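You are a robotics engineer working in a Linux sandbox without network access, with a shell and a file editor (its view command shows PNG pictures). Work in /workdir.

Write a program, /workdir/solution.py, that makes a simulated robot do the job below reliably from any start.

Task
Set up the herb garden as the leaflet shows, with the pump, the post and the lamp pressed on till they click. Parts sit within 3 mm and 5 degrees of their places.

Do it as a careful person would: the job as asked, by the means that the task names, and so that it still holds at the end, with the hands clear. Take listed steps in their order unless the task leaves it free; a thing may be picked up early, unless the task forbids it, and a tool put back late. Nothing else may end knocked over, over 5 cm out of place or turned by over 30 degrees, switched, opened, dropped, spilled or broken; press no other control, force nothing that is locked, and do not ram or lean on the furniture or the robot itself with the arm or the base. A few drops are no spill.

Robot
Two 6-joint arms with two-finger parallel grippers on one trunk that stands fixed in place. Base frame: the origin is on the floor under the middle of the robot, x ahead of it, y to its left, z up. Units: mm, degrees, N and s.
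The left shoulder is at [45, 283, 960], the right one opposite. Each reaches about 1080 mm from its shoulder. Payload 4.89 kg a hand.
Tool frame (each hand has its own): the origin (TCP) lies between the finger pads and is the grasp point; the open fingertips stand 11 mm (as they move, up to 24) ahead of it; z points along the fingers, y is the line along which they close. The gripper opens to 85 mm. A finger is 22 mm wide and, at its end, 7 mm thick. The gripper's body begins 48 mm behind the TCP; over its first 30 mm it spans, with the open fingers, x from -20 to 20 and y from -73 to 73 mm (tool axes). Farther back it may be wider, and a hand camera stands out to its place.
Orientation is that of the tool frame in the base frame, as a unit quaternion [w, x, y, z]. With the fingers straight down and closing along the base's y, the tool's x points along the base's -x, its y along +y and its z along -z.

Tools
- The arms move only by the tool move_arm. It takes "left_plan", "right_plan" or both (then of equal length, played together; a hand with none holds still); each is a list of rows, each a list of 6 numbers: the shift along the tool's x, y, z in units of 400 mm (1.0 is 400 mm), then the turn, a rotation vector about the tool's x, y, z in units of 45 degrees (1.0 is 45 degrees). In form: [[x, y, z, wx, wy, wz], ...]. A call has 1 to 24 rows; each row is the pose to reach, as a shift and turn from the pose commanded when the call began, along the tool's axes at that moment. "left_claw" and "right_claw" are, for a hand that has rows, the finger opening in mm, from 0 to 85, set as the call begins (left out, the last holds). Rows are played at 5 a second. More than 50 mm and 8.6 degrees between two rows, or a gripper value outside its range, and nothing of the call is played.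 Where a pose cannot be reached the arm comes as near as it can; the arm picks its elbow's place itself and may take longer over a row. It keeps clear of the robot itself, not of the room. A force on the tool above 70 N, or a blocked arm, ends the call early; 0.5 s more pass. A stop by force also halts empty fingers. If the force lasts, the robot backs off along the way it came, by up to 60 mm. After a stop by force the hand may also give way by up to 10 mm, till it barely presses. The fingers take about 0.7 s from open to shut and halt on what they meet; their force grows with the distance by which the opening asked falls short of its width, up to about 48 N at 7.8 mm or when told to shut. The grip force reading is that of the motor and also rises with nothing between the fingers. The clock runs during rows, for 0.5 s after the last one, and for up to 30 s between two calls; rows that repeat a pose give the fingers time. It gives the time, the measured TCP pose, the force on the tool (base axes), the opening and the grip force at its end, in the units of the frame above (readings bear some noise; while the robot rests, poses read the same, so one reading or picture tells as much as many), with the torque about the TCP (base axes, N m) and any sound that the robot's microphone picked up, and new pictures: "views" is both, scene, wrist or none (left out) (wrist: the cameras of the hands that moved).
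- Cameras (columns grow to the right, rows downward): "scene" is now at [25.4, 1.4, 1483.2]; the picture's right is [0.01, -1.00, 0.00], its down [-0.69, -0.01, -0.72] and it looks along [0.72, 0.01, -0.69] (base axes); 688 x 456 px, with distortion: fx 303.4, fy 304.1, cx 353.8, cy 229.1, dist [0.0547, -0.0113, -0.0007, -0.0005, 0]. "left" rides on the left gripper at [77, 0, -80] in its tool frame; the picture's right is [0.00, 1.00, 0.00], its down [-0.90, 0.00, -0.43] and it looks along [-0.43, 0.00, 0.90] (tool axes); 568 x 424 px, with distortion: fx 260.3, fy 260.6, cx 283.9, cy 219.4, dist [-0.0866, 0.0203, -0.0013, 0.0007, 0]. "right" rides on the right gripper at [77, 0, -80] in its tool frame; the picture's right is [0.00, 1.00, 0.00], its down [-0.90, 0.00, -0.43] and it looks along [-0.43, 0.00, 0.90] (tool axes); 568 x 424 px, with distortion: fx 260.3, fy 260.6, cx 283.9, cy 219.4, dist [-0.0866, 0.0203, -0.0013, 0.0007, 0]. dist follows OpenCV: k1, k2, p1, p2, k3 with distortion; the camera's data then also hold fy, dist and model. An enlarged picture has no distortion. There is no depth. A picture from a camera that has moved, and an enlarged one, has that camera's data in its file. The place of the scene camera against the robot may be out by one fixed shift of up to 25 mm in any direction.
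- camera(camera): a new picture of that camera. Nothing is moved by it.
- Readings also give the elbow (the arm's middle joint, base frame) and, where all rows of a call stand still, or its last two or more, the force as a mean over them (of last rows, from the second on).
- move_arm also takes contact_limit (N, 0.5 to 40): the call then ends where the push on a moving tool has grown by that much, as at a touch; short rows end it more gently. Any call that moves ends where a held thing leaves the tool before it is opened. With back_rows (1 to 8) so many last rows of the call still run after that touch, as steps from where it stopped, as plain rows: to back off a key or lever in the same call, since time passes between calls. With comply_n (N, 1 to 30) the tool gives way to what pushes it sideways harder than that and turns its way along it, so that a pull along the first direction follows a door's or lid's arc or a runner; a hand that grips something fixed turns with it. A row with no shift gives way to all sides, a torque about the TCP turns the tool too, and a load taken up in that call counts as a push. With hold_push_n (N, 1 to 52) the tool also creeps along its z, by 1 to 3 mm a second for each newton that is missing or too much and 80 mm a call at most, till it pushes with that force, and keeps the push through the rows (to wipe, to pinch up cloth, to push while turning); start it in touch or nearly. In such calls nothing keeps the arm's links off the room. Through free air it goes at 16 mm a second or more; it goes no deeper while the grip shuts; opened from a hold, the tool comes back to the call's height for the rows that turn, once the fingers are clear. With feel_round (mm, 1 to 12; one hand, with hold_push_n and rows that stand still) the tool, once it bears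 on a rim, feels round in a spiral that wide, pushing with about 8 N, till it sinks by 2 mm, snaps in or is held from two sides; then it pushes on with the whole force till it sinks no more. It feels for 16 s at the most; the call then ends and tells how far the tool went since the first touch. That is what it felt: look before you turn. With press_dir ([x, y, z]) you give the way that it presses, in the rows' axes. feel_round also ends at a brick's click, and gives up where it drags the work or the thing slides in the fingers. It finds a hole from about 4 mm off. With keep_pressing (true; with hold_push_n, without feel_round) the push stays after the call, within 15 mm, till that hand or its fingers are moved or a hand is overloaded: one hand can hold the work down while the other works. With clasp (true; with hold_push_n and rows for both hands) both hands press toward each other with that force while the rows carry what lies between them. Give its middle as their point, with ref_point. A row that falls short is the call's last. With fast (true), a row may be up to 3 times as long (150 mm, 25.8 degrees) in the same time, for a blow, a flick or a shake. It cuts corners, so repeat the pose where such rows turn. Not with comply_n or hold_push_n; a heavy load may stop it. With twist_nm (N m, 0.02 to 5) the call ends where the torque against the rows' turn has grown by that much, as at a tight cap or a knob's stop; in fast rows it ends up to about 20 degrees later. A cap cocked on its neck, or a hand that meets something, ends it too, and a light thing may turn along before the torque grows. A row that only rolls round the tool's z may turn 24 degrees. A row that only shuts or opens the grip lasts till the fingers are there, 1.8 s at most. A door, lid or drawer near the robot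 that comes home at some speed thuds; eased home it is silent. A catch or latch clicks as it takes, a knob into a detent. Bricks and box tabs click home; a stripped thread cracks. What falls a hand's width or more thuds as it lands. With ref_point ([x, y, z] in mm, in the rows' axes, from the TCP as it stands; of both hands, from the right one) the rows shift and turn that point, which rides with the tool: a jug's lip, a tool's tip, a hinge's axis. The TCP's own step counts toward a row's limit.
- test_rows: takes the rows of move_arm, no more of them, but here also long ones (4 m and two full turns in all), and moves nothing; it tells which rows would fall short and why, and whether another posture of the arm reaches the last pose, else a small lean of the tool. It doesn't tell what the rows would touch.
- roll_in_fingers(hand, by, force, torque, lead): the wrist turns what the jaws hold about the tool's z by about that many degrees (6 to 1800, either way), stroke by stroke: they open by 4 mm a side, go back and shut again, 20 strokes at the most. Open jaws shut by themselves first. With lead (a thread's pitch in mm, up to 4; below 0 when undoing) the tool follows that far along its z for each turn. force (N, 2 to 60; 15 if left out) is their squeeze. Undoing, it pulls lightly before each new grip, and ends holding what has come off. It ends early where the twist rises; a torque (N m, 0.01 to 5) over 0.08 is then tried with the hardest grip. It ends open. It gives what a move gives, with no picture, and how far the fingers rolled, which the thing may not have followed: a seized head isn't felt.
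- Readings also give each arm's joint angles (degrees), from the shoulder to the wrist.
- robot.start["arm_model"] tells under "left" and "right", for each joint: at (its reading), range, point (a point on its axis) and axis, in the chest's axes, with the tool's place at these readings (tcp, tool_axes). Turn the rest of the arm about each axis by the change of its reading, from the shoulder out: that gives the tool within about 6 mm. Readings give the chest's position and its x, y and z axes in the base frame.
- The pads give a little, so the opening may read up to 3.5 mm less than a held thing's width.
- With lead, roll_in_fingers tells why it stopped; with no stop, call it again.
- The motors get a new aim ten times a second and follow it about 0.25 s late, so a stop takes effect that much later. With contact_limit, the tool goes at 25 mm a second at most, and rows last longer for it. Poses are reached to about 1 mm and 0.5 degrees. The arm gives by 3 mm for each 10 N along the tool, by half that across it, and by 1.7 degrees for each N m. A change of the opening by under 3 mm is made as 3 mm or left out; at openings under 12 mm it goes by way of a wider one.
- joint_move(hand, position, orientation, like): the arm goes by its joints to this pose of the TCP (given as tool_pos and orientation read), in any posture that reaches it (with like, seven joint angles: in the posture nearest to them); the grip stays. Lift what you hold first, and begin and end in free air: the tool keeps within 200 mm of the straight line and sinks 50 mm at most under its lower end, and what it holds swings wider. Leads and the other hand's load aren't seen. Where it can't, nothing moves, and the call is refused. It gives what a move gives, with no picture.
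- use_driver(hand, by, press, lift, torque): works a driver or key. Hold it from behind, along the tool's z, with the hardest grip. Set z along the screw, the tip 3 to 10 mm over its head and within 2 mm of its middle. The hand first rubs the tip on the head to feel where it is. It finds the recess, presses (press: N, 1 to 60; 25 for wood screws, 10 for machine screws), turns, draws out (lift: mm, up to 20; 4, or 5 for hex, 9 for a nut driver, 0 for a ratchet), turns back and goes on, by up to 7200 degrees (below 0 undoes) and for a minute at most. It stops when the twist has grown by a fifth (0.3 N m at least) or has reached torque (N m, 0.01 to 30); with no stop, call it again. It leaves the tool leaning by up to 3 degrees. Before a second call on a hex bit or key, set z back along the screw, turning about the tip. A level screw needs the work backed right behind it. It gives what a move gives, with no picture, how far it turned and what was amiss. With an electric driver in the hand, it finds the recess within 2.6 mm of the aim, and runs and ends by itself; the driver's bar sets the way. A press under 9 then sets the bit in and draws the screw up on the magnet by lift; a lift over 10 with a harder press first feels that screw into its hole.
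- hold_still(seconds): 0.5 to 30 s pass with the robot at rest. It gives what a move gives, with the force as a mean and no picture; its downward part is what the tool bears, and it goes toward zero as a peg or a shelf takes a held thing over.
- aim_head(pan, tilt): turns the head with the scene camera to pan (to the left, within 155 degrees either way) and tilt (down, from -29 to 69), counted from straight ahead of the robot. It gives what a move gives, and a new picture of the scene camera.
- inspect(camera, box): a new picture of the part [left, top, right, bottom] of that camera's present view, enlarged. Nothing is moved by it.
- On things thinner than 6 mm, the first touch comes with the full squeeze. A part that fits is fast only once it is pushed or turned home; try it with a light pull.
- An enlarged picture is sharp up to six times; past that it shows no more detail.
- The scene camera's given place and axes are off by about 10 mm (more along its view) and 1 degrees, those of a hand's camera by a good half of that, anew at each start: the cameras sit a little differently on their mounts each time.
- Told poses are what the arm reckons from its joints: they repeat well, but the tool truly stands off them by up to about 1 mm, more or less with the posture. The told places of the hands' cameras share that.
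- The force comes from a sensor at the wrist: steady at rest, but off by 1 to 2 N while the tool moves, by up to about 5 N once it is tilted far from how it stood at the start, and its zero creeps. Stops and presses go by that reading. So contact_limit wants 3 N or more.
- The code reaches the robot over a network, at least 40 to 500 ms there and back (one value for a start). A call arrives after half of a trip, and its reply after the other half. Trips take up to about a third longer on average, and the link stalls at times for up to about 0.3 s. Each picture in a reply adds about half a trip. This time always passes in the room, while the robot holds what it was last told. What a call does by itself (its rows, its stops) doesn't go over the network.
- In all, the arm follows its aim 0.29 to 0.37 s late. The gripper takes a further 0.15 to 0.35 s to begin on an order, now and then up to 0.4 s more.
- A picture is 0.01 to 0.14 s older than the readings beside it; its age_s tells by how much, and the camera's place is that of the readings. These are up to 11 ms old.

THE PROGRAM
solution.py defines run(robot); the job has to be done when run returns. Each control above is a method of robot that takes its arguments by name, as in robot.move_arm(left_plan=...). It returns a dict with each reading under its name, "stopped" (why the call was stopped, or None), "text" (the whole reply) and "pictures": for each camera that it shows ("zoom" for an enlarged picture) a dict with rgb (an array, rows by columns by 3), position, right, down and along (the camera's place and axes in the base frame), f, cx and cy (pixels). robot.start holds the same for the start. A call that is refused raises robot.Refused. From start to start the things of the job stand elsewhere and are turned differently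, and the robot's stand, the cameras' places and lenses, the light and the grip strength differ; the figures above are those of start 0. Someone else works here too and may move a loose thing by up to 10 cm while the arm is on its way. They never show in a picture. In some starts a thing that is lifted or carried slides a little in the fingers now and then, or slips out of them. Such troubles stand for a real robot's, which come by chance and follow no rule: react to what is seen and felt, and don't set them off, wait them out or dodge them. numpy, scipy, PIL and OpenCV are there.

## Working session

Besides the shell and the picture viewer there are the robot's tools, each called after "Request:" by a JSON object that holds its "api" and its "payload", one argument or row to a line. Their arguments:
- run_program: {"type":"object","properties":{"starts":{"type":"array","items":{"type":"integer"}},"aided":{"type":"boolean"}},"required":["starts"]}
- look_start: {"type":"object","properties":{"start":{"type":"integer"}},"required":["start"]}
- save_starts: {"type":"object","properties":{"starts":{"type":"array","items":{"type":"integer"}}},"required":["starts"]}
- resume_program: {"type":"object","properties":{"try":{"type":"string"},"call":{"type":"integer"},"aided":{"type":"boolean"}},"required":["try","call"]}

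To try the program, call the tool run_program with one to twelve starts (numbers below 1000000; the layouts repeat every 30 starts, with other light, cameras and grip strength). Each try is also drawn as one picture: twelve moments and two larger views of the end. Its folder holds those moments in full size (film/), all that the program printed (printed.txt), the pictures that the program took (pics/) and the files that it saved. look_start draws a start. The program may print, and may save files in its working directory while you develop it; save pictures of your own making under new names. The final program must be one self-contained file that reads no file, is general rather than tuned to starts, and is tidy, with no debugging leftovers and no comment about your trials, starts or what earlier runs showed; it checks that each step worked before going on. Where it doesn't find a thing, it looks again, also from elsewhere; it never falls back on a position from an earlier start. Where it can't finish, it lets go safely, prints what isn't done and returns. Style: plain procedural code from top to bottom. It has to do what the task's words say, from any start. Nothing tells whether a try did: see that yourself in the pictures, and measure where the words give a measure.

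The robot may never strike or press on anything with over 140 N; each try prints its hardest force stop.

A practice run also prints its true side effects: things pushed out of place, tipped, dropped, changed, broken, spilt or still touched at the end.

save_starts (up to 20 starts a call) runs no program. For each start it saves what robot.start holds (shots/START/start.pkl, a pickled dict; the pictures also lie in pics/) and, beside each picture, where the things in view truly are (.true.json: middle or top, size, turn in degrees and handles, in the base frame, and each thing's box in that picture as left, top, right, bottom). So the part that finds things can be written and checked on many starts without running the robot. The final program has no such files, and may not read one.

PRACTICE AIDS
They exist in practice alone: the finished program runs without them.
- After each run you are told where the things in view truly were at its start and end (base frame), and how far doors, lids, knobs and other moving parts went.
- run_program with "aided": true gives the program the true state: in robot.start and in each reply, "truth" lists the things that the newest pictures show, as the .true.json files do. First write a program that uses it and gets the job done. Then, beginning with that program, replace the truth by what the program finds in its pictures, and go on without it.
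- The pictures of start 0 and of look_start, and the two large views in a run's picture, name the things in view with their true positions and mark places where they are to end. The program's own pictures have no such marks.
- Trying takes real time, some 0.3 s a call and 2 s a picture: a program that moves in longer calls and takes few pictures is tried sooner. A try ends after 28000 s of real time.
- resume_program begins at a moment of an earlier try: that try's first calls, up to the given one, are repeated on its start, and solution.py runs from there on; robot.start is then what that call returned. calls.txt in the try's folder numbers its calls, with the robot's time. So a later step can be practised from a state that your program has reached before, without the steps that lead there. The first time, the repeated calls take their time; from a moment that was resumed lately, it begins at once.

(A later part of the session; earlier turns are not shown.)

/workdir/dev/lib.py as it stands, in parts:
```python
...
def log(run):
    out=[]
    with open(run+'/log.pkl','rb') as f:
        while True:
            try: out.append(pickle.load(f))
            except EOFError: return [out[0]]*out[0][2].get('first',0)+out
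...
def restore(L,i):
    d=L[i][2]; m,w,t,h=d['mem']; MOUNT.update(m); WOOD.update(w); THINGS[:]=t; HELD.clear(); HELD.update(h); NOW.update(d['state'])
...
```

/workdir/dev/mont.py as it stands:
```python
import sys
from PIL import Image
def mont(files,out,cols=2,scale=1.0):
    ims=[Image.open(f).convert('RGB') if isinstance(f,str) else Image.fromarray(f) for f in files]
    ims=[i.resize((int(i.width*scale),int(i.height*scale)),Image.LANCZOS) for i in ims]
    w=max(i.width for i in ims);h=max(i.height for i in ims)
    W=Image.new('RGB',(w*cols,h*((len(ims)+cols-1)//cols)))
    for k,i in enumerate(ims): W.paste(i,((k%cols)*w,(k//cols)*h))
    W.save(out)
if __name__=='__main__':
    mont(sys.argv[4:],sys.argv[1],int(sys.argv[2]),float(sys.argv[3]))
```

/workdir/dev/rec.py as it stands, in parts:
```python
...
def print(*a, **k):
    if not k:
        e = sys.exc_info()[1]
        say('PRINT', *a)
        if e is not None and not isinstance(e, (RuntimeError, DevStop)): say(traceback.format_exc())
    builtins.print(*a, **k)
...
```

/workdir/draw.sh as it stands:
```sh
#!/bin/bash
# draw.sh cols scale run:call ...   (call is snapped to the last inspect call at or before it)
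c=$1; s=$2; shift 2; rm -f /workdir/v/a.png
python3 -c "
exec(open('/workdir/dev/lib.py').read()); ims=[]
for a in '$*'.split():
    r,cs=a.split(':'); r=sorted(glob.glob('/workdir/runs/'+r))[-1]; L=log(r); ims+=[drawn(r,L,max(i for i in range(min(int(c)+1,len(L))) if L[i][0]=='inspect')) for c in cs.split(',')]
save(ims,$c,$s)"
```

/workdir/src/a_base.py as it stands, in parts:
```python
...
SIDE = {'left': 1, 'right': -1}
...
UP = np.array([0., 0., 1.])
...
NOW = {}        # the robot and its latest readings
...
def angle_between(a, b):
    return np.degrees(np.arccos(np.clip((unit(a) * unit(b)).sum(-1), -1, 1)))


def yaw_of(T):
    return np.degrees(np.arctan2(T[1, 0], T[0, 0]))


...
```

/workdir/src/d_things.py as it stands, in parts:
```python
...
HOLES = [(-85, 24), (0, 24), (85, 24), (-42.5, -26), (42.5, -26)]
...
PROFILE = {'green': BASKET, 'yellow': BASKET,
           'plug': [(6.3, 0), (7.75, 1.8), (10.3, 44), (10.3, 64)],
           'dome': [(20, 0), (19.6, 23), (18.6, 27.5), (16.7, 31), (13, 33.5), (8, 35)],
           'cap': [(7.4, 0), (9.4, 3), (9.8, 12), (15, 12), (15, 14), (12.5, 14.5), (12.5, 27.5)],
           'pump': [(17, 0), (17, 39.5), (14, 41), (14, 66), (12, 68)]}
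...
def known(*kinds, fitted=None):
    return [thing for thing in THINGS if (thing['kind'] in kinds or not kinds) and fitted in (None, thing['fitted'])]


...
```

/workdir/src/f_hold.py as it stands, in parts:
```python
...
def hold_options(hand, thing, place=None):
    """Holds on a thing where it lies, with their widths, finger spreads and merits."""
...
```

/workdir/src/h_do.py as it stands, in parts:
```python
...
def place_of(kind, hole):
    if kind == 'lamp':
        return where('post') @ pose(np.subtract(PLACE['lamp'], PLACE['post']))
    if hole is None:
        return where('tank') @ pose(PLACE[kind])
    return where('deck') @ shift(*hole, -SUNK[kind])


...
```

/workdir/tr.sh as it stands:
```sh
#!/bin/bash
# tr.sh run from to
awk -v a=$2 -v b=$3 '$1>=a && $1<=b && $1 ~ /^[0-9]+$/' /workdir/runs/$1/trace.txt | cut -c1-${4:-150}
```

```bash
cd /workdir && export OMP_NUM_THREADS=1; cat > dev/p12.py <<'E'
exec(open('/workdir/dev/lib.py').read())
def br(v): return '<%.0f %.0f %.0f y%.0f t%.0f>' % (*v[:3, 3], yaw_of(v), angle_between(v[:3, 2], UP))
for r in sorted(glob.glob('/workdir/runs/031*')):
    L=log(r); i0=[i for i in range(len(L)) if any(t['kind']=='dome' for t in L[i][2]['mem'][2])][0]; first=L[i0][2]['mem'][2]
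    restore(L,len(L)-1); NOW['missed']=[]
    for t in known(*PROFILE,fitted=False):
        if any(u['kind']==t['kind'] and norm((u['pose']-t['pose'])[:3,3])<5 for u in first): continue
        place=place_of(t['kind'],HOLES[2])
        print(r[-7:],t['kind'],br(t['pose']),['%.0f'%hold_options(h,t,place)[3].max() for h in SIDE])
E
python3 dev/p12.py
```

```text
start11 green <719 -68 739 y165 t82> ['-29', '-29']
start11 yellow <750 -227 759 y91 t82> ['-0', '-0']
_start2 green <633 -144 730 y0 t0> ['8', '7']
_start2 plug <732 -83 729 y-0 t0> ['-6', '-2']
_start2 dome <712 -98 765 y180 t180> ['-12', '-12']
start28 green <777 -255 758 y-170 t86> ['-18', '6']
start28 plug <719 -153 738 y164 t87> ['4', '4']
start28 dome <970 92 766 y180 t180> ['4', '-130']
_start3 plug <746 -66 738 y75 t87> ['7', '7']
_start3 dome <1102 -169 730 y-0 t0> ['-130', '-130']
_start3 dome <746 17 750 y-89 t81> ['-83', '-83']
_start7 yellow <1110 -37 739 y-165 t81> ['-130', '-130']
```

```bash
cd /workdir && export OMP_NUM_THREADS=1; ./tr.sh 031_start2 236 300 190 | grep "list_parts\|FORCED\|pick right\|=fit "; ./draw.sh 3 .75 031_start2:241,243,245,275,277,279
```

```text
238  515    FORCED DROP plug <762.9 -9.4 898.2 y21.0 t0.2>
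246  529   =list_parts None [plug<730.0 -225.4 735.2 y-0.0 t0.0> plug<952.9 -244.0 729.6 y-0.0 t0.4> plug<760.5 -33.8 828.6 y-0.0 t0.2> plug<752.4 -126.1 729.7 y-0.0 t0.1>]
246  529  pick right plug<760.5 -33.8 828.6 y-0.0 t0.2> <767.1 24.2 786.0 y7.8 t0.0>
265  571 =fit True 
265  571  pick right plug<730.0 -225.4 735.2 y-0.0 t0.0> <731.9 -30.7 785.8 y7.8 t0.0>
272  585    FORCED DROP plug <731.5 -95.6 869.7 y5.5 t0.4>
281  603   =list_parts None [plug<952.9 -244.0 729.6 y-0.0 t0.4> plug<732.2 -83.1 729.3 y-0.0 t0.2> plug<752.6 -125.9 729.3 y0.0 t0.1>]
281  603  pick right plug<952.9 -244.0 729.6 y-0.0 t0.4> <731.9 -30.7 785.8 y7.8 t0.0>
296  645 =fit True 
296  645  pick right dome<791.9 -171.4 748.7 y0.0 t0.1> <682.8 12.8 829.8 y8.0 t0.0>
```

View /workdir/v/a.png

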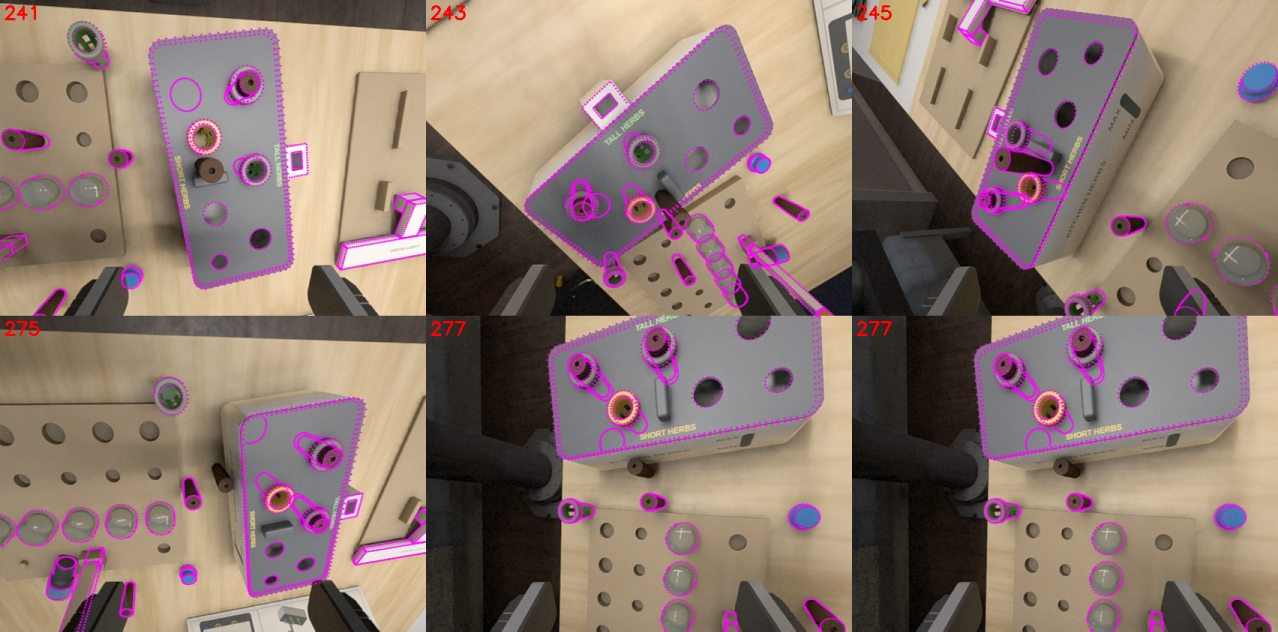

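```bash
cd /workdir; ls runs | tail -20; cat dev/modeC.py; cat dev/drop.py; wc -l src/*.py
```

```text
029_start91
029_start95
029_start97
029_start98
030_start0
030_start12
030_start19
030_start21
030_start24
030_start25
030_start5
030_start9
031_start11
031_start14
031_start17
031_start2
031_start22
031_start28
031_start3
031_start7

MODE_STEPS = [('pump', None), ('deck', None), ('post', None), ('lamp', None)]
MODE_DROPS = {'pump': 60, 'post': 36, 'lamp': 40}

# dev only: forced drops
import random as _r
_play, _fit, _run2 = play, fit, run
PLAN = {}
def play(hand, poses, grip=None, **options):
    load = HELD.get(hand)
    if load and load['kind'] in PLAN and grip is None:
        kind = load['kind']
        if PLAN[kind] < len(poses):
            k = PLAN.pop(kind)
            if k and _play(hand, poses[:k], **options): return 'early'
            act('move_arm', **{hand + '_plan': rows_of(inv(tool(hand)) @ np.array([poses[k]] * 2)), hand + '_claw': min(load['width'] + 14., 85.)})
            say('FORCED DROP', kind, brief(tool(hand) @ load['pose']))
            set_grip(hand, load['width'] - SQUEEZE.get(kind, load['width']))
            check_grip(hand)
            poses = poses[k:]
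        else:
            PLAN[kind] -= len(poses)
    return _play(hand, poses, grip, **options)
def fit(kind, hole):
    if kind in MODE_DROPS: PLAN[kind] = _r.randrange(2, MODE_DROPS[kind])
    try: return _fit(kind, hole)
    except (DevStop, RuntimeError):
        print('GAVE UP', kind); TROUBLE.clear()
        for h in list(HELD): unload(h)
        if kind in ('deck', 'post') or NOW['robot'].n > LIMIT[0]: raise DevStop()
        return True
def run(robot):
    _r.seed(int(robot.start['pictures']['scene']['rgb'].sum()))
    LIMIT[1] = 3
    STEPS[:] = MODE_STEPS
    LIMIT[0] = 1500
    _run2(robot)
  305 src/a_base.py
  124 src/b_camera.py
  110 src/c_fit.py
  175 src/d_things.py
  256 src/e_find.py
  219 src/f_hold.py
  259 src/g_see.py
  271 src/h_do.py
  223 src/i_run.py
 1942 total
```

```bash
cd /workdir; ./build.sh src/*.py dev/rec.py dev/modeC.py dev/drop.py; ls -la solution.py; cat src/h_do.py src/i_run.py
```

```text
-rw-r--r-- 1 agent agent 103801 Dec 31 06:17 solution.py

# ---------------------------------------------------------------- handling

CLICKS = ('pump', 'post', 'lamp')
# How far over its place a thing that has found its opening may first bear, and the pushes that send it home.
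SEAT = {'pump': 6.8, 'post': 15, 'lamp': 12, 'cap': 9, 'plug': 12, 'dome': 3.6}
PUSHES = dict.fromkeys(CLICKS, (12, 22, 30, 38, 45, 52)) | {'deck': (6,), 'cap': (20, 32, 46), 'plug': (22, 34, 46)}


def clasp(hand, kind, T, width):
    """Shut the fingers on a thing that stands at T; tells whether they have it."""
    set_grip(hand, width - SQUEEZE.get(kind, width))
    if not gripping(hand, width):
        return False
    held = inv(tool(hand)) @ T
    if kind in PROFILE:     # the jaws draw its axis to their middle
        along = (shift(0, 0, fingertip(width) - 7) - held)[:3, 3] @ held[:3, 2]
        held[1, 3] = -along * held[1, 2]
    HELD[hand] = {'kind': kind, 'pose': held, 'width': width, 'from': T}
    return True


def release(hand):
    """Open the fingers a little and draw them up. Returns the pose at which the thing was let go."""
    load, here = HELD.pop(hand), tool(hand)
    play(hand, [here] * 4 + [backed(here, distance) for distance in (6, 16, 28, 42, 55, 55)], load['width'] + 10)
    return here @ load['pose']


def choose(things, place):
    """The hand and the thing that are easiest to begin with; what lies on the garden comes first."""
    best = (-np.inf,)
    for thing in [t for t in things if t['pose'][2, 3] > LEVEL['tank']] or things:
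        near = 'left' if thing['pose'][1, 3] > 60 else 'right'
        for hand in (near, OTHER[near]):
            merit = hold_options(hand, thing, place)[3].max() - 3 * (way_up(thing['pose']) != 'top') - 4 * (hand != near)
            best = max(best, (merit, hand, thing), key=lambda option: option[0])
            if merit > 0:
                break
        if best[0] > 6:
            break
    return best[1:]


def approach(hand, thing, place, wary):
    """Go just above the best hold on a thing, if wary after a look from around. Returns pose, width and spread, or None."""
    kind, pictures = thing['kind'], []
    if wary:
        span = 200 if kind in PROFILE else 380
        pictures = look(hand, middle_of(kind, thing['pose']), span / 3 + 170, span, 2)
        if not fit_loose(pictures, thing):
            return None
    before = thing['pose']
    hold, width, spread, merit = max(zip(*hold_options(hand, thing, place)), key=lambda option: option[3])
    if merit < -40:
        raise RuntimeError('there is no room to take the %s' % kind)
    travel(hand, backed(before @ hold, 55), width + spread)
    if fit_loose(pictures + [snap(hand, middle_of(kind, before), 200)], thing) and before[:3, 2] @ thing['pose'][:3, 2] > 0:
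        return thing['pose'] @ hold, width, spread
    return None if wary else approach(hand, thing, place, True)


def pick(hand, thing, place):
    """Take a thing up; tells whether the hand has it."""
    kind, T = thing['kind'], thing['pose']
    make_way(hand)
    found = approach(hand, thing, place, kind in ('deck', 'lamp') or way_up(T) != 'top' or in_garden(T))
    if not found:
        return False
    goal, width, spread = found
    play(hand, [backed(goal, distance) for distance in (*range(44, -1, -4), 0)], contact_limit=6)
    if difference(tool(hand), goal)[0] > 4 or not clasp(hand, kind, thing['pose'], width):
        NOW['missed'].append(goal)
        set_grip(hand, width + spread)
        slide(hand, backed(tool(hand), 55), 12)
        return False
    forget([thing])
    slide(hand, raised(tool(hand), 50 if kind == 'post' else 30), 6)
    return True


def press(hand, force, step=np.eye(4), **options):
    down = tool(hand)[:3, :3].T @ -UP
    act('move_arm', **{hand + '_plan': rows_of(np.array([step] * 7))}, hold_push_n=force, press_dir=down.tolist(), **options)
    check_grip(hand)


def press_home(hand, kind, depth=-np.inf):
    """Press harder and harder, till a click or down to a depth, and make up for the arm's giving way. Returns the height reached."""
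    upright, steps = tool(hand), np.eye(4)
    for force in PUSHES[kind]:
        step = inv(tool(hand)) @ raised(upright, (tool(hand) - upright)[2, 3]) if kind in CLICKS else np.eye(4)
        press(hand, force, step)
        steps, reached = steps @ step, tool(hand)[2, 3]
        if clicked() or reached < depth:
            break
    if force > 10:
        press(hand, 3, inv(steps))
    return reached


def clicked():
    return any('snap' in sound or 'click' in sound for sound in NOW['sounds'])


def best_twist(hand, kind, hole):
    """How to turn a held thing about its own axis for its place, so that the hand has room and a view."""
    load = HELD[hand]
    poses, room = placings(hand, kind, place_of(kind, hole), inv(load['pose']), load['width'])
    spins, now = wrist_spin(hand, poses), wrist_spin(hand, tool(hand)[None])
    view = view_of(place_of(kind, hole)[:3, 3], raised(poses, HOVER[kind]), obstacles()) * (kind == 'pump')
    k = np.argmax(np.minimum(room, 6) + .15 * view - .004 * np.abs(spins - now) - .03 * np.maximum(np.abs(spins) - 130, 0))
    if room[k] < -20:
        raise RuntimeError('the %s hand cannot bring the %s to its place' % (hand, kind))
    return symmetries(kind)[k]


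def beside_socket(hand, over):
    """A tool pose near one over the socket, in which the post's foot shows against the table and hides nothing."""
    steps = np.vstack([ring(0, 36, 16)[:, :3], (0, 0, 0)])
    poses = np.array([pose(step) @ over for step in steps])
    ahead = unit((over @ (HELD[hand]['pose'] - DRAWN_MOUNT))[:3, 3] * [1, 1, 0])
    merit = steps @ where('tank')[:3, 1] + 3 * np.minimum(steps @ ahead + 15, 0)
    return poses[np.argmax(merit - 200 * ~reachable(hand, poses, 3))]


def line_up(hand, kind, hole, trust):
    """Bring the held thing just over its place by what the hand's camera shows. Returns the tool's pose for the place."""
    load = HELD[hand]

    def goal():
        return place_of(kind, hole) @ twist @ inv(load['pose'])

    def view(span):
        picture = snap(hand, apply(place_of(kind, hole), (0, 0, HOVER[kind])), span)
        fit_load(picture, trust)
        return without_load(picture)

    for last in (False, False, True):
        twist = best_twist(hand, kind, hole)
        planned = goal()
        over = raised(planned, ARRIVAL[kind])
        travel(hand, beside_socket(hand, over) if kind == 'post' else over)
        picture = view(260 if kind in SUNK else 400)
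        seen = kind == 'lamp' or (fit_seat(picture, kind) if kind == 'deck' else fit_garden([picture]))     # the lamp hides it all
        if not (seen or last):
            measure_garden(hand)
        elif sum(difference(planned, goal())) < 8:
            break
    if kind == 'pump':
        slide(hand, raised(goal(), HOVER[kind]))
    if kind in ('pump', 'post'):
        fit_seat(view(180), kind)
    if kind == 'post':
        slide(hand, raised(goal(), ARRIVAL[kind] - 5))
    slide(hand, raised(goal(), HOVER[kind] - 4))
    return goal()


def lower(hand, kind, goal):
    """Lower a held thing until it bears. Returns how high it then stands; what clicks has to meet something."""
    end = {'green': 2, 'yellow': 2, 'plug': 8}.get(kind, -8 if kind in CLICKS else -2)
    touched = slide(hand, raised(goal, end), 2.6, contact_limit=8 if kind == 'post' else 4)
    return (tool(hand) - goal)[2, 3] if touched or kind not in CLICKS else np.inf


def insert(hand, kind, hole):
    """Lower the held thing into its place; what clicks is pressed until it does."""
    make_way(hand)
    seat = SEAT.get(kind, 4.5)
    for attempt in range(3):
        goal = line_up(hand, kind, hole, .03 if attempt or kind == 'post' else .12)
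        NOW['sounds'].clear()
        height = lower(hand, kind, goal)
        if seat < height < np.inf and kind in ('pump', 'deck', 'cap', 'lamp'):
            press(hand, 9, feel_round=3 + attempt)
            height = (tool(hand) - goal)[2, 3] - 1
        elif attempt:
            for hop in ring(0, 1.2 + attempt, 6)[:, :3]:
                if seat < height < np.inf:
                    slide(hand, raised(pose(hop) @ goal, HOVER[kind] - 4), 4)
                    height = lower(hand, kind, pose(hop) @ goal)
        if height <= seat:
            if kind in CLICKS + ('deck',) and not clicked():
                press_home(hand, kind)
            if kind != 'pump' or clicked() or attempt:
                return
        slide(hand, raised(tool(hand), (goal - tool(hand))[2, 3] + HOVER[kind] + 10), 8)
    raise RuntimeError('the %s does not go into its place' % kind)


def tamp(hand, kind, hole):
    """Press on the top of a thing with the shut fingers, harder and harder; tells whether it went home."""
    top = {'post': (0, 0, 200), 'lamp': (0, 80, -1.5)}.get(kind) or (0, 0, size_of(kind)[1])
    balls = gripper_balls(0)
    lows = balls[:, :3] @ tool(hand)[:3, :3].T - balls[:, 3:] * UP
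    tip = lows[lows[:, 2] < lows[:, 2].min() + 1].mean(0)
    goal = pose(apply(place_of(kind, hole), top) - tip, tool(hand)[:3, :3])
    touched = slide(hand, raised(goal, 24), 6, grip=0, contact_limit=6) or slide(hand, raised(goal, -6), 2, contact_limit=3)
    height = (tool(hand) - goal)[2, 3]
    if touched and height < 2 * SEAT[kind]:
        height = press_home(hand, kind, goal[2, 3] - 5 * (kind in CLICKS)) - goal[2, 3]
    slide(hand, raised(tool(hand), 45), 10)
    return clicked() if kind in CLICKS else -5 < height < 2


def place_of(kind, hole):
    if kind == 'lamp':
        return where('post') @ pose(np.subtract(PLACE['lamp'], PLACE['post']))
    if hole is None:
        return where('tank') @ pose(PLACE[kind])
    return where('deck') @ shift(*hole, -SUNK[kind])


def hand_over(giver, place):
    """Pass a part that is held by its side or foot to the other hand, which takes it by its top."""
    taker, load = OTHER[giver], HELD[giver]
    kind = load['kind']
    span, spin = (150, FIXED) if kind in PROFILE else (300, 2)
    fit_load(snap(giver, apply(tool(giver), middle_of(kind, load['pose'])), span))
    shown, hold, width = meeting(giver, place)
    travel(giver, shown @ inv(load['pose']))
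    travel(taker, tool(giver) @ load['pose'] @ shift(0, 0, 110) @ hold, width + 14)
    for distance in (70, 35):
        T = tool(giver) @ load['pose']
        slide(taker, T @ shift(0, 0, distance) @ hold)
        picture = blanked(snap(taker, middle_of(kind, T), span), finger_bodies(tool(giver), opening(giver)))
        seen = refine([picture], T, outline_of(kind), (3, 3, 2, 2, 2, spin), (16,) + CLOSE)
        load['pose'] = inv(tool(giver)) @ seen
    slide(taker, seen @ hold, 4, contact_limit=6)
    if difference(tool(taker), seen @ hold)[0] > 4 or not clasp(taker, kind, seen, width):
        set_grip(taker, width + 14)
        slide(taker, seen @ shift(0, 0, 110) @ hold, 12)
        raise RuntimeError('the %s hand does not get hold of the %s' % (taker, kind))
    del HELD[giver]
    HELD[taker]['from'] = where('rack') @ HOLDER if kind == 'post' else load['from'] @ OVERTURNED
    set_grip(giver, load['width'] + 16)
    slide(giver, tool(giver) @ shift(0, 0, -110), 12)
    return taker


def meeting(giver, place):
    """Where to show the held part, and the other hand's hold on it, so that the two hands stay well apart."""
    taker, load = OTHER[giver], HELD[giver]
    kind = load['kind']
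    tools, widths, awkward = holds(kind)
    mine, theirs = gripper_balls(load['width'] + 12), gripper_balls(widths[0] + 14)
    apart = hands_apart(kind, inv(load['pose']), load['width'])
    ease = np.minimum(apart, 12) - .15 * awkward - 200 * (apart < 1)
    ease += fitness(kind, placeable(taker, kind, place, tools, widths), awkward).clip(-15 if kind in PROFILE else -200)
    spots = grid((640, 710, 780), (-200, -140, -80, 0, 100, 180), (930, 1000))
    turns = [pointing_down(SIDE[taker] * yaw, lean) @ turn('z', spin) for yaw in (50, 70, 90) for lean in (40, 55, 70, 85) for spin in range(0, 360, 30)]
    poses = np.array([pose(spot) @ A for spot in spots for A in turns])
    poses = poses[reachable(giver, poses, 20, 150) & reachable(giver, poses @ shift(0, 0, -110), 5)]
    poses = poses[clearance(giver, poses, np.vstack([mine, load_balls(giver)]), obstacles() + [CLUTTER]) > 25]
    ends = (poses @ load['pose'])[:, :3, 3]
    ways = ends[:, None] + np.linspace(0, .8, 9)[:, None] * (tool(giver)[:3, 3] - ends)[:, None]
    safety = .1 * gaps(ways, [solid(where('tank'), (0, 0, 0), (135, 65, 999))]).min(1).clip(-20, 50)
    safety += .06 * np.minimum(ends[:, 0] - where('corner')[0, 3], 150)
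    best = (-np.inf,)
    for k in np.argsort(-ease)[:16]:
        near, far = (poses @ load['pose'] @ shift(0, 0, distance) @ tools[k] for distance in (0, 110))
        merit = ease[k] + safety - .1 * np.maximum(angle_between(near[:, :3, 2], -UP), angle_between(poses[:, :3, 2], -UP))
        merit -= .02 * poses[:, 2, 3] + .01 * np.abs(wrist_spin(taker, near)) + .005 * np.abs(wrist_spin(giver, poses))
        merit += .1 * np.minimum(SIDE[giver] * near[:, 1, 2] * 100 - 50, 0)
        merit -= 100 * ~(reachable(taker, near, 20, 150) & reachable(taker, far, 5, 160))
        merit -= 100 * (clearance(taker, near, theirs, obstacles() + [CLUTTER]) < 25)
        best = max(best, (merit.max(), poses[merit.argmax()] @ load['pose'], tools[k], widths[k]), key=lambda option: option[0])
    if best[0] < -100:
        raise RuntimeError('the hands cannot meet')
    return best[1:]

# ---------------------------------------------------------------- bringing the tank within reach

def strain_at(places, usable):
    """For tank poses, how awkward the hands' poses will be when they fit the parts."""
    strains = [least_strain(hand, kind, places @ pose(PLACE[kind]), *usable[kind]) - free
               for hand, kind, free in (('left', 'deck', 24), ('right', 'post', 24), ('left', 'lamp', 26))]
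    tools, _, awkward = holds('green')
    strains += [least_strain(hand, 'pump', places @ pose(PLACE['pump']), tools[::24], awkward[::24]) - 12 for hand in SIDE]
    holes = [least_strain('right', 'green', places @ shift(*hole, -44), tools[::24], awkward[::24]) for hole in HOLES + [FILL_HOLE]]
    return np.maximum(strains + [np.max(holes, 0) - 24], 0).sum(0)


def tank_path(goal):
    start = where('tank')
    angle = yaw_of(inv(start) @ goal)
    return np.array([flat(start[:3, 3] + k * (goal - start)[:3, 3], yaw_of(start) + k * angle) for k in np.linspace(0, 1, 9)])


def tank_hold(goal):
    """The easiest hold by the socket that carries the tank to goal: awkwardness, hand, hold and width."""
    best, path = (99,), tank_path(goal)
    for hand in SIDE:
        solids = obstacles(known('tank'))
        for hold, width, awkward in zip(*holds('tank')):
            poses = path @ hold
            if awkward < best[0] and np.abs(np.diff(wrist_spin(hand, poses))).max() < 90 \
                    and room_at(hand, poses, width, 16, solids).min() > 5:
                best = (awkward, hand, hold, width)
    return best


def better_place():
    """The nearest free place for the tank from which all parts can be fitted with ease, or None if it may stay."""
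    usable = {}
    for hand, kind in (('left', 'deck'), ('right', 'post'), ('left', 'lamp')):
        merits = hold_options(hand, known(kind)[0])[3]
        tools, _, awkward = holds(kind)
        usable[kind] = tools[merits > merits.max() - 9], awkward[merits > merits.max() - 9]
    start = where('tank')
    moves = grid(range(-240, 61, 20), range(-140, 141, 20), range(-60, 61, 15))
    costs = 8 + .06 * norm(moves[:, :2], axis=1) + .2 * np.abs(moves[:, 2])
    solids = obstacles(known('tank'))[1:] + [solid(where('corner'), (-490, 0, 0), (500, 3000, 3000))]
    balls = balls_of('tank', np.eye(4))[:, :3]
    room = min(gaps(apply(start, balls), solids).min() - 5, 15)
    least, best = strain_at(start[None], usable)[0], None
    for (x, y, angle), cost in zip(moves[np.argsort(costs)], np.sort(costs)):
        goal = shift(x, y, 0) @ start @ turn('z', angle)
        if cost < least and gaps(apply(goal, balls), solids).min() > 26:
            cost += strain_at(goal[None], usable)[0]
            if cost < least and min(gaps(apply(T, balls), solids).min() for T in raised(tank_path(goal), 8)) > room:
                cost += .2 * tank_hold(goal)[0] + 1000 * (tank_hold(goal)[0] > 36)
                least, best = min((least, best), (cost, goal), key=lambda option: option[0])
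    return best


def shift_tank():
    """Carry the empty tank a little way, just clear of the table, if the arms cannot serve it where it stands."""
    goal = better_place()
    if goal is None:
        return
    _, hand, hold, width = tank_hold(goal)
    measure_garden(hand)
    travel(hand, backed(where('tank') @ hold, 55), width + 16)
    fit_garden([snap(hand, apply(where('tank'), SOCKET), 300)])
    slide(hand, where('tank') @ hold, 4, contact_limit=6)
    if difference(tool(hand), where('tank') @ hold)[0] < 4 and clasp(hand, 'tank', where('tank'), width):
        try:
            slide(hand, raised(tool(hand), 14), 3)
            slide(hand, raised(goal @ hold, 12), 8)
            slide(hand, raised(goal @ hold, -3), 2)
        except RuntimeError as trouble:
            print('The tank stays where it is, as', trouble)
        move_garden('tank', release(hand))
        where('tank')[:] = flat((*where('tank')[:2, 3], LEVEL['tank']), yaw_of(where('tank')))
    else:
        slide(hand, backed(tool(hand), 55), 12, grip=width + 16)
    measure_garden(hand)


# ---------------------------------------------------------------- the job

STEPS = ([('pump', None), ('deck', None)] + list(zip(['green'] * 3 + ['yellow'] * 2, HOLES)) + [('plug', hole) for hole in HOLES]
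         + [('dome', hole) for hole in HOLES] + [('cap', FILL_HOLE), ('post', None), ('lamp', None)])


def deck_sits(hand):
    """Look whether the deck lies level on the rim, and follow the tank if it was drawn along. Returns its pose, or None."""
    place = place_of('deck', None)
    pictures = look(hand, place[:3, 3], 260, 380, 2)
    T, score = best_fit(pictures, 'deck', [place], LYING, CLOSE)
    if score < .45 or T[2, 3] > place[2, 3] + 4.5 or angle_between(T[:3, 2], UP) > 1.2:
        return None
    move_garden('tank', flat((*T[:2, 3], LEVEL['tank']), yaw_of(T)))
    return flat(T[:3, 3], yaw_of(T))


def in_place(T, place, height=0):
    """Whether a thing is in a place, judged by a point at some height on its axis."""
    off = apply(T - place, (0, 0, height))
    return max(norm(off[:2]), abs(off[2])) < 3 and angle_between(T[:3, 2], place[:3, 2]) < 4


def sits(hand, kind, hole):
    """Look whether a thing that has been let go sits in its place. Returns its pose, or None."""
    shown = {'plug': 54, 'post': 36}.get(kind, SUNK.get(kind, -999))
    point = (0, 0, 170 if kind == 'post' else max(shown, 0))
    slack = (1, 1, 1, .5, .5, FIXED if kind in PROFILE else 1)

    def outline(eye):
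        rows = outline_of(kind)(eye)
        return rows[rows[:, 2] >= shown - .1]

    for close in (True, False) if kind in SUNK else (False,):
        target = apply(place_of(kind, hole), point)
        pictures = [snap(hand, target, 200)] if close else look(hand, target, 260, 340, 2)
        if not close:
            fit_garden(pictures)
        place = place_of(kind, hole)
        T = refine(pictures, place, outline, slack, CLOSE[1:])
        if support(pictures, T, outline) > .45 and in_place(T, place, point[2]):
            return place
    return None


def set_down(hand):
    """Put a held thing down: a round part on the bare table, any other back where it came from."""
    load = HELD[hand]
    kind = load['kind']
    try:
        goal = resting_place(hand) if kind in PROFILE else load['from'] @ inv(load['pose'])
        travel(hand, raised(goal, 45))
        slide(hand, raised(goal, -8), 3, contact_limit=4)
    except RuntimeError:
        check_grip(hand)
        slide(hand, raised(tool(hand), TABLE - tool(hand)[2, 3]), 4, contact_limit=5)
        goal = tool(hand)
    release(hand)
    note(kind, goal @ load['pose'])


def unload(hand):
    """Set down what a hand holds; if that has slipped out, draw the fingers clear and return where it was."""
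    if not gripping(hand, HELD[hand]['width']):
        return release(hand)[:3, 3]
    set_down(hand)
    return None


def settled(hand, kind, hole):
    """Press a thing home where it needs that, and check that it sits in its place. Returns its pose, or None."""
    if kind in CLICKS and clicked() or kind in ('plug', 'cap') + CLICKS and tamp(hand, kind, hole):
        return place_of(kind, hole)
    return deck_sits(hand) if kind == 'deck' else sits(hand, kind, hole)


def fit(kind, hole):
    """One step of the leaflet: fetch a thing, put it in its place and see that it sits there. Tells whether that is sure."""
    hand = 'left' if kind in ('deck', 'lamp') else 'right'
    spot = None if known(kind, fitted=False) else np.mean(AREA[hand], 0)
    NOW['sounds'].clear()
    for _ in range(12):
        try:
            for holder in list(HELD):
                spot = unload(holder)
                if spot is not None and norm((spot - place_of(kind, hole)[:3, 3])[:2]) < 10:     # it may have dropped in
                    T = settled(holder, kind, hole)
                    if T is not None:
                        note(kind, T, fitted=True)
                        return True
            if spot is not None:
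                search(hand, kind, spot)
            if not known(kind, fitted=False):
                break
            hand, thing = choose(known(kind, fitted=False), place_of(kind, hole))
            spot = middle_of(kind, thing['pose'])
            if kind in ('deck', 'lamp'):
                measure_garden(hand)
            if not pick(hand, thing, place_of(kind, hole)):
                continue
            if way_up(thing['pose']) != 'top' and passable(kind, inv(HELD[hand]['pose']), HELD[hand]['width']):
                hand = hand_over(hand, place_of(kind, hole))
            if kind in PROFILE and not well_held(hand, place_of(kind, hole)):
                continue
            insert(hand, kind, hole)
            thing = note(kind, release(hand))
            T = settled(hand, kind, hole)
            forget([thing])
            count, spot = len(known(kind)), None
            if T is None:
                search(hand, kind, thing['pose'][:3, 3])
                forget([t for t in known(kind, fitted=False) if in_place(t['pose'], place_of(kind, hole))])
            if len(known(kind)) <= count:
                note(kind, place_of(kind, hole) if T is None else T, fitted=True)
                return T is not None
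        except Exception as trouble:
            print('Trying again, as', trouble)
            spot = tool(hand)[:3, 3]
    raise RuntimeError('the %s could not be fitted' % kind)


def run(robot):
    NOW.update(robot.start, robot=robot, sounds=[], missed=[])
    MOUNT.update(left=DRAWN_MOUNT, right=DRAWN_MOUNT)
    checks = []
    try:
        survey()
        shift_tank()
        for kind, hole in STEPS:
            checks.append(fit(kind, hole))
    except Exception as trouble:
        print('Stopped, as %s. Not fitted: %s.' % (trouble, ', '.join(kind for kind, _ in STEPS[len(checks):])))
    for hand in SIDE:
        try:
            if hand in HELD:
                unload(hand)
            park(hand)
        except Exception as trouble:
            print('The %s hand stays where it is, as %s.' % (hand, trouble))
    if not all(checks):
        print('Put in, but not seen to sit right: %s.' % ', '.join(step[0] for step, sure in zip(STEPS, checks) if not sure))
    elif len(checks) == len(STEPS):
        print('The herb garden is set up.')
```

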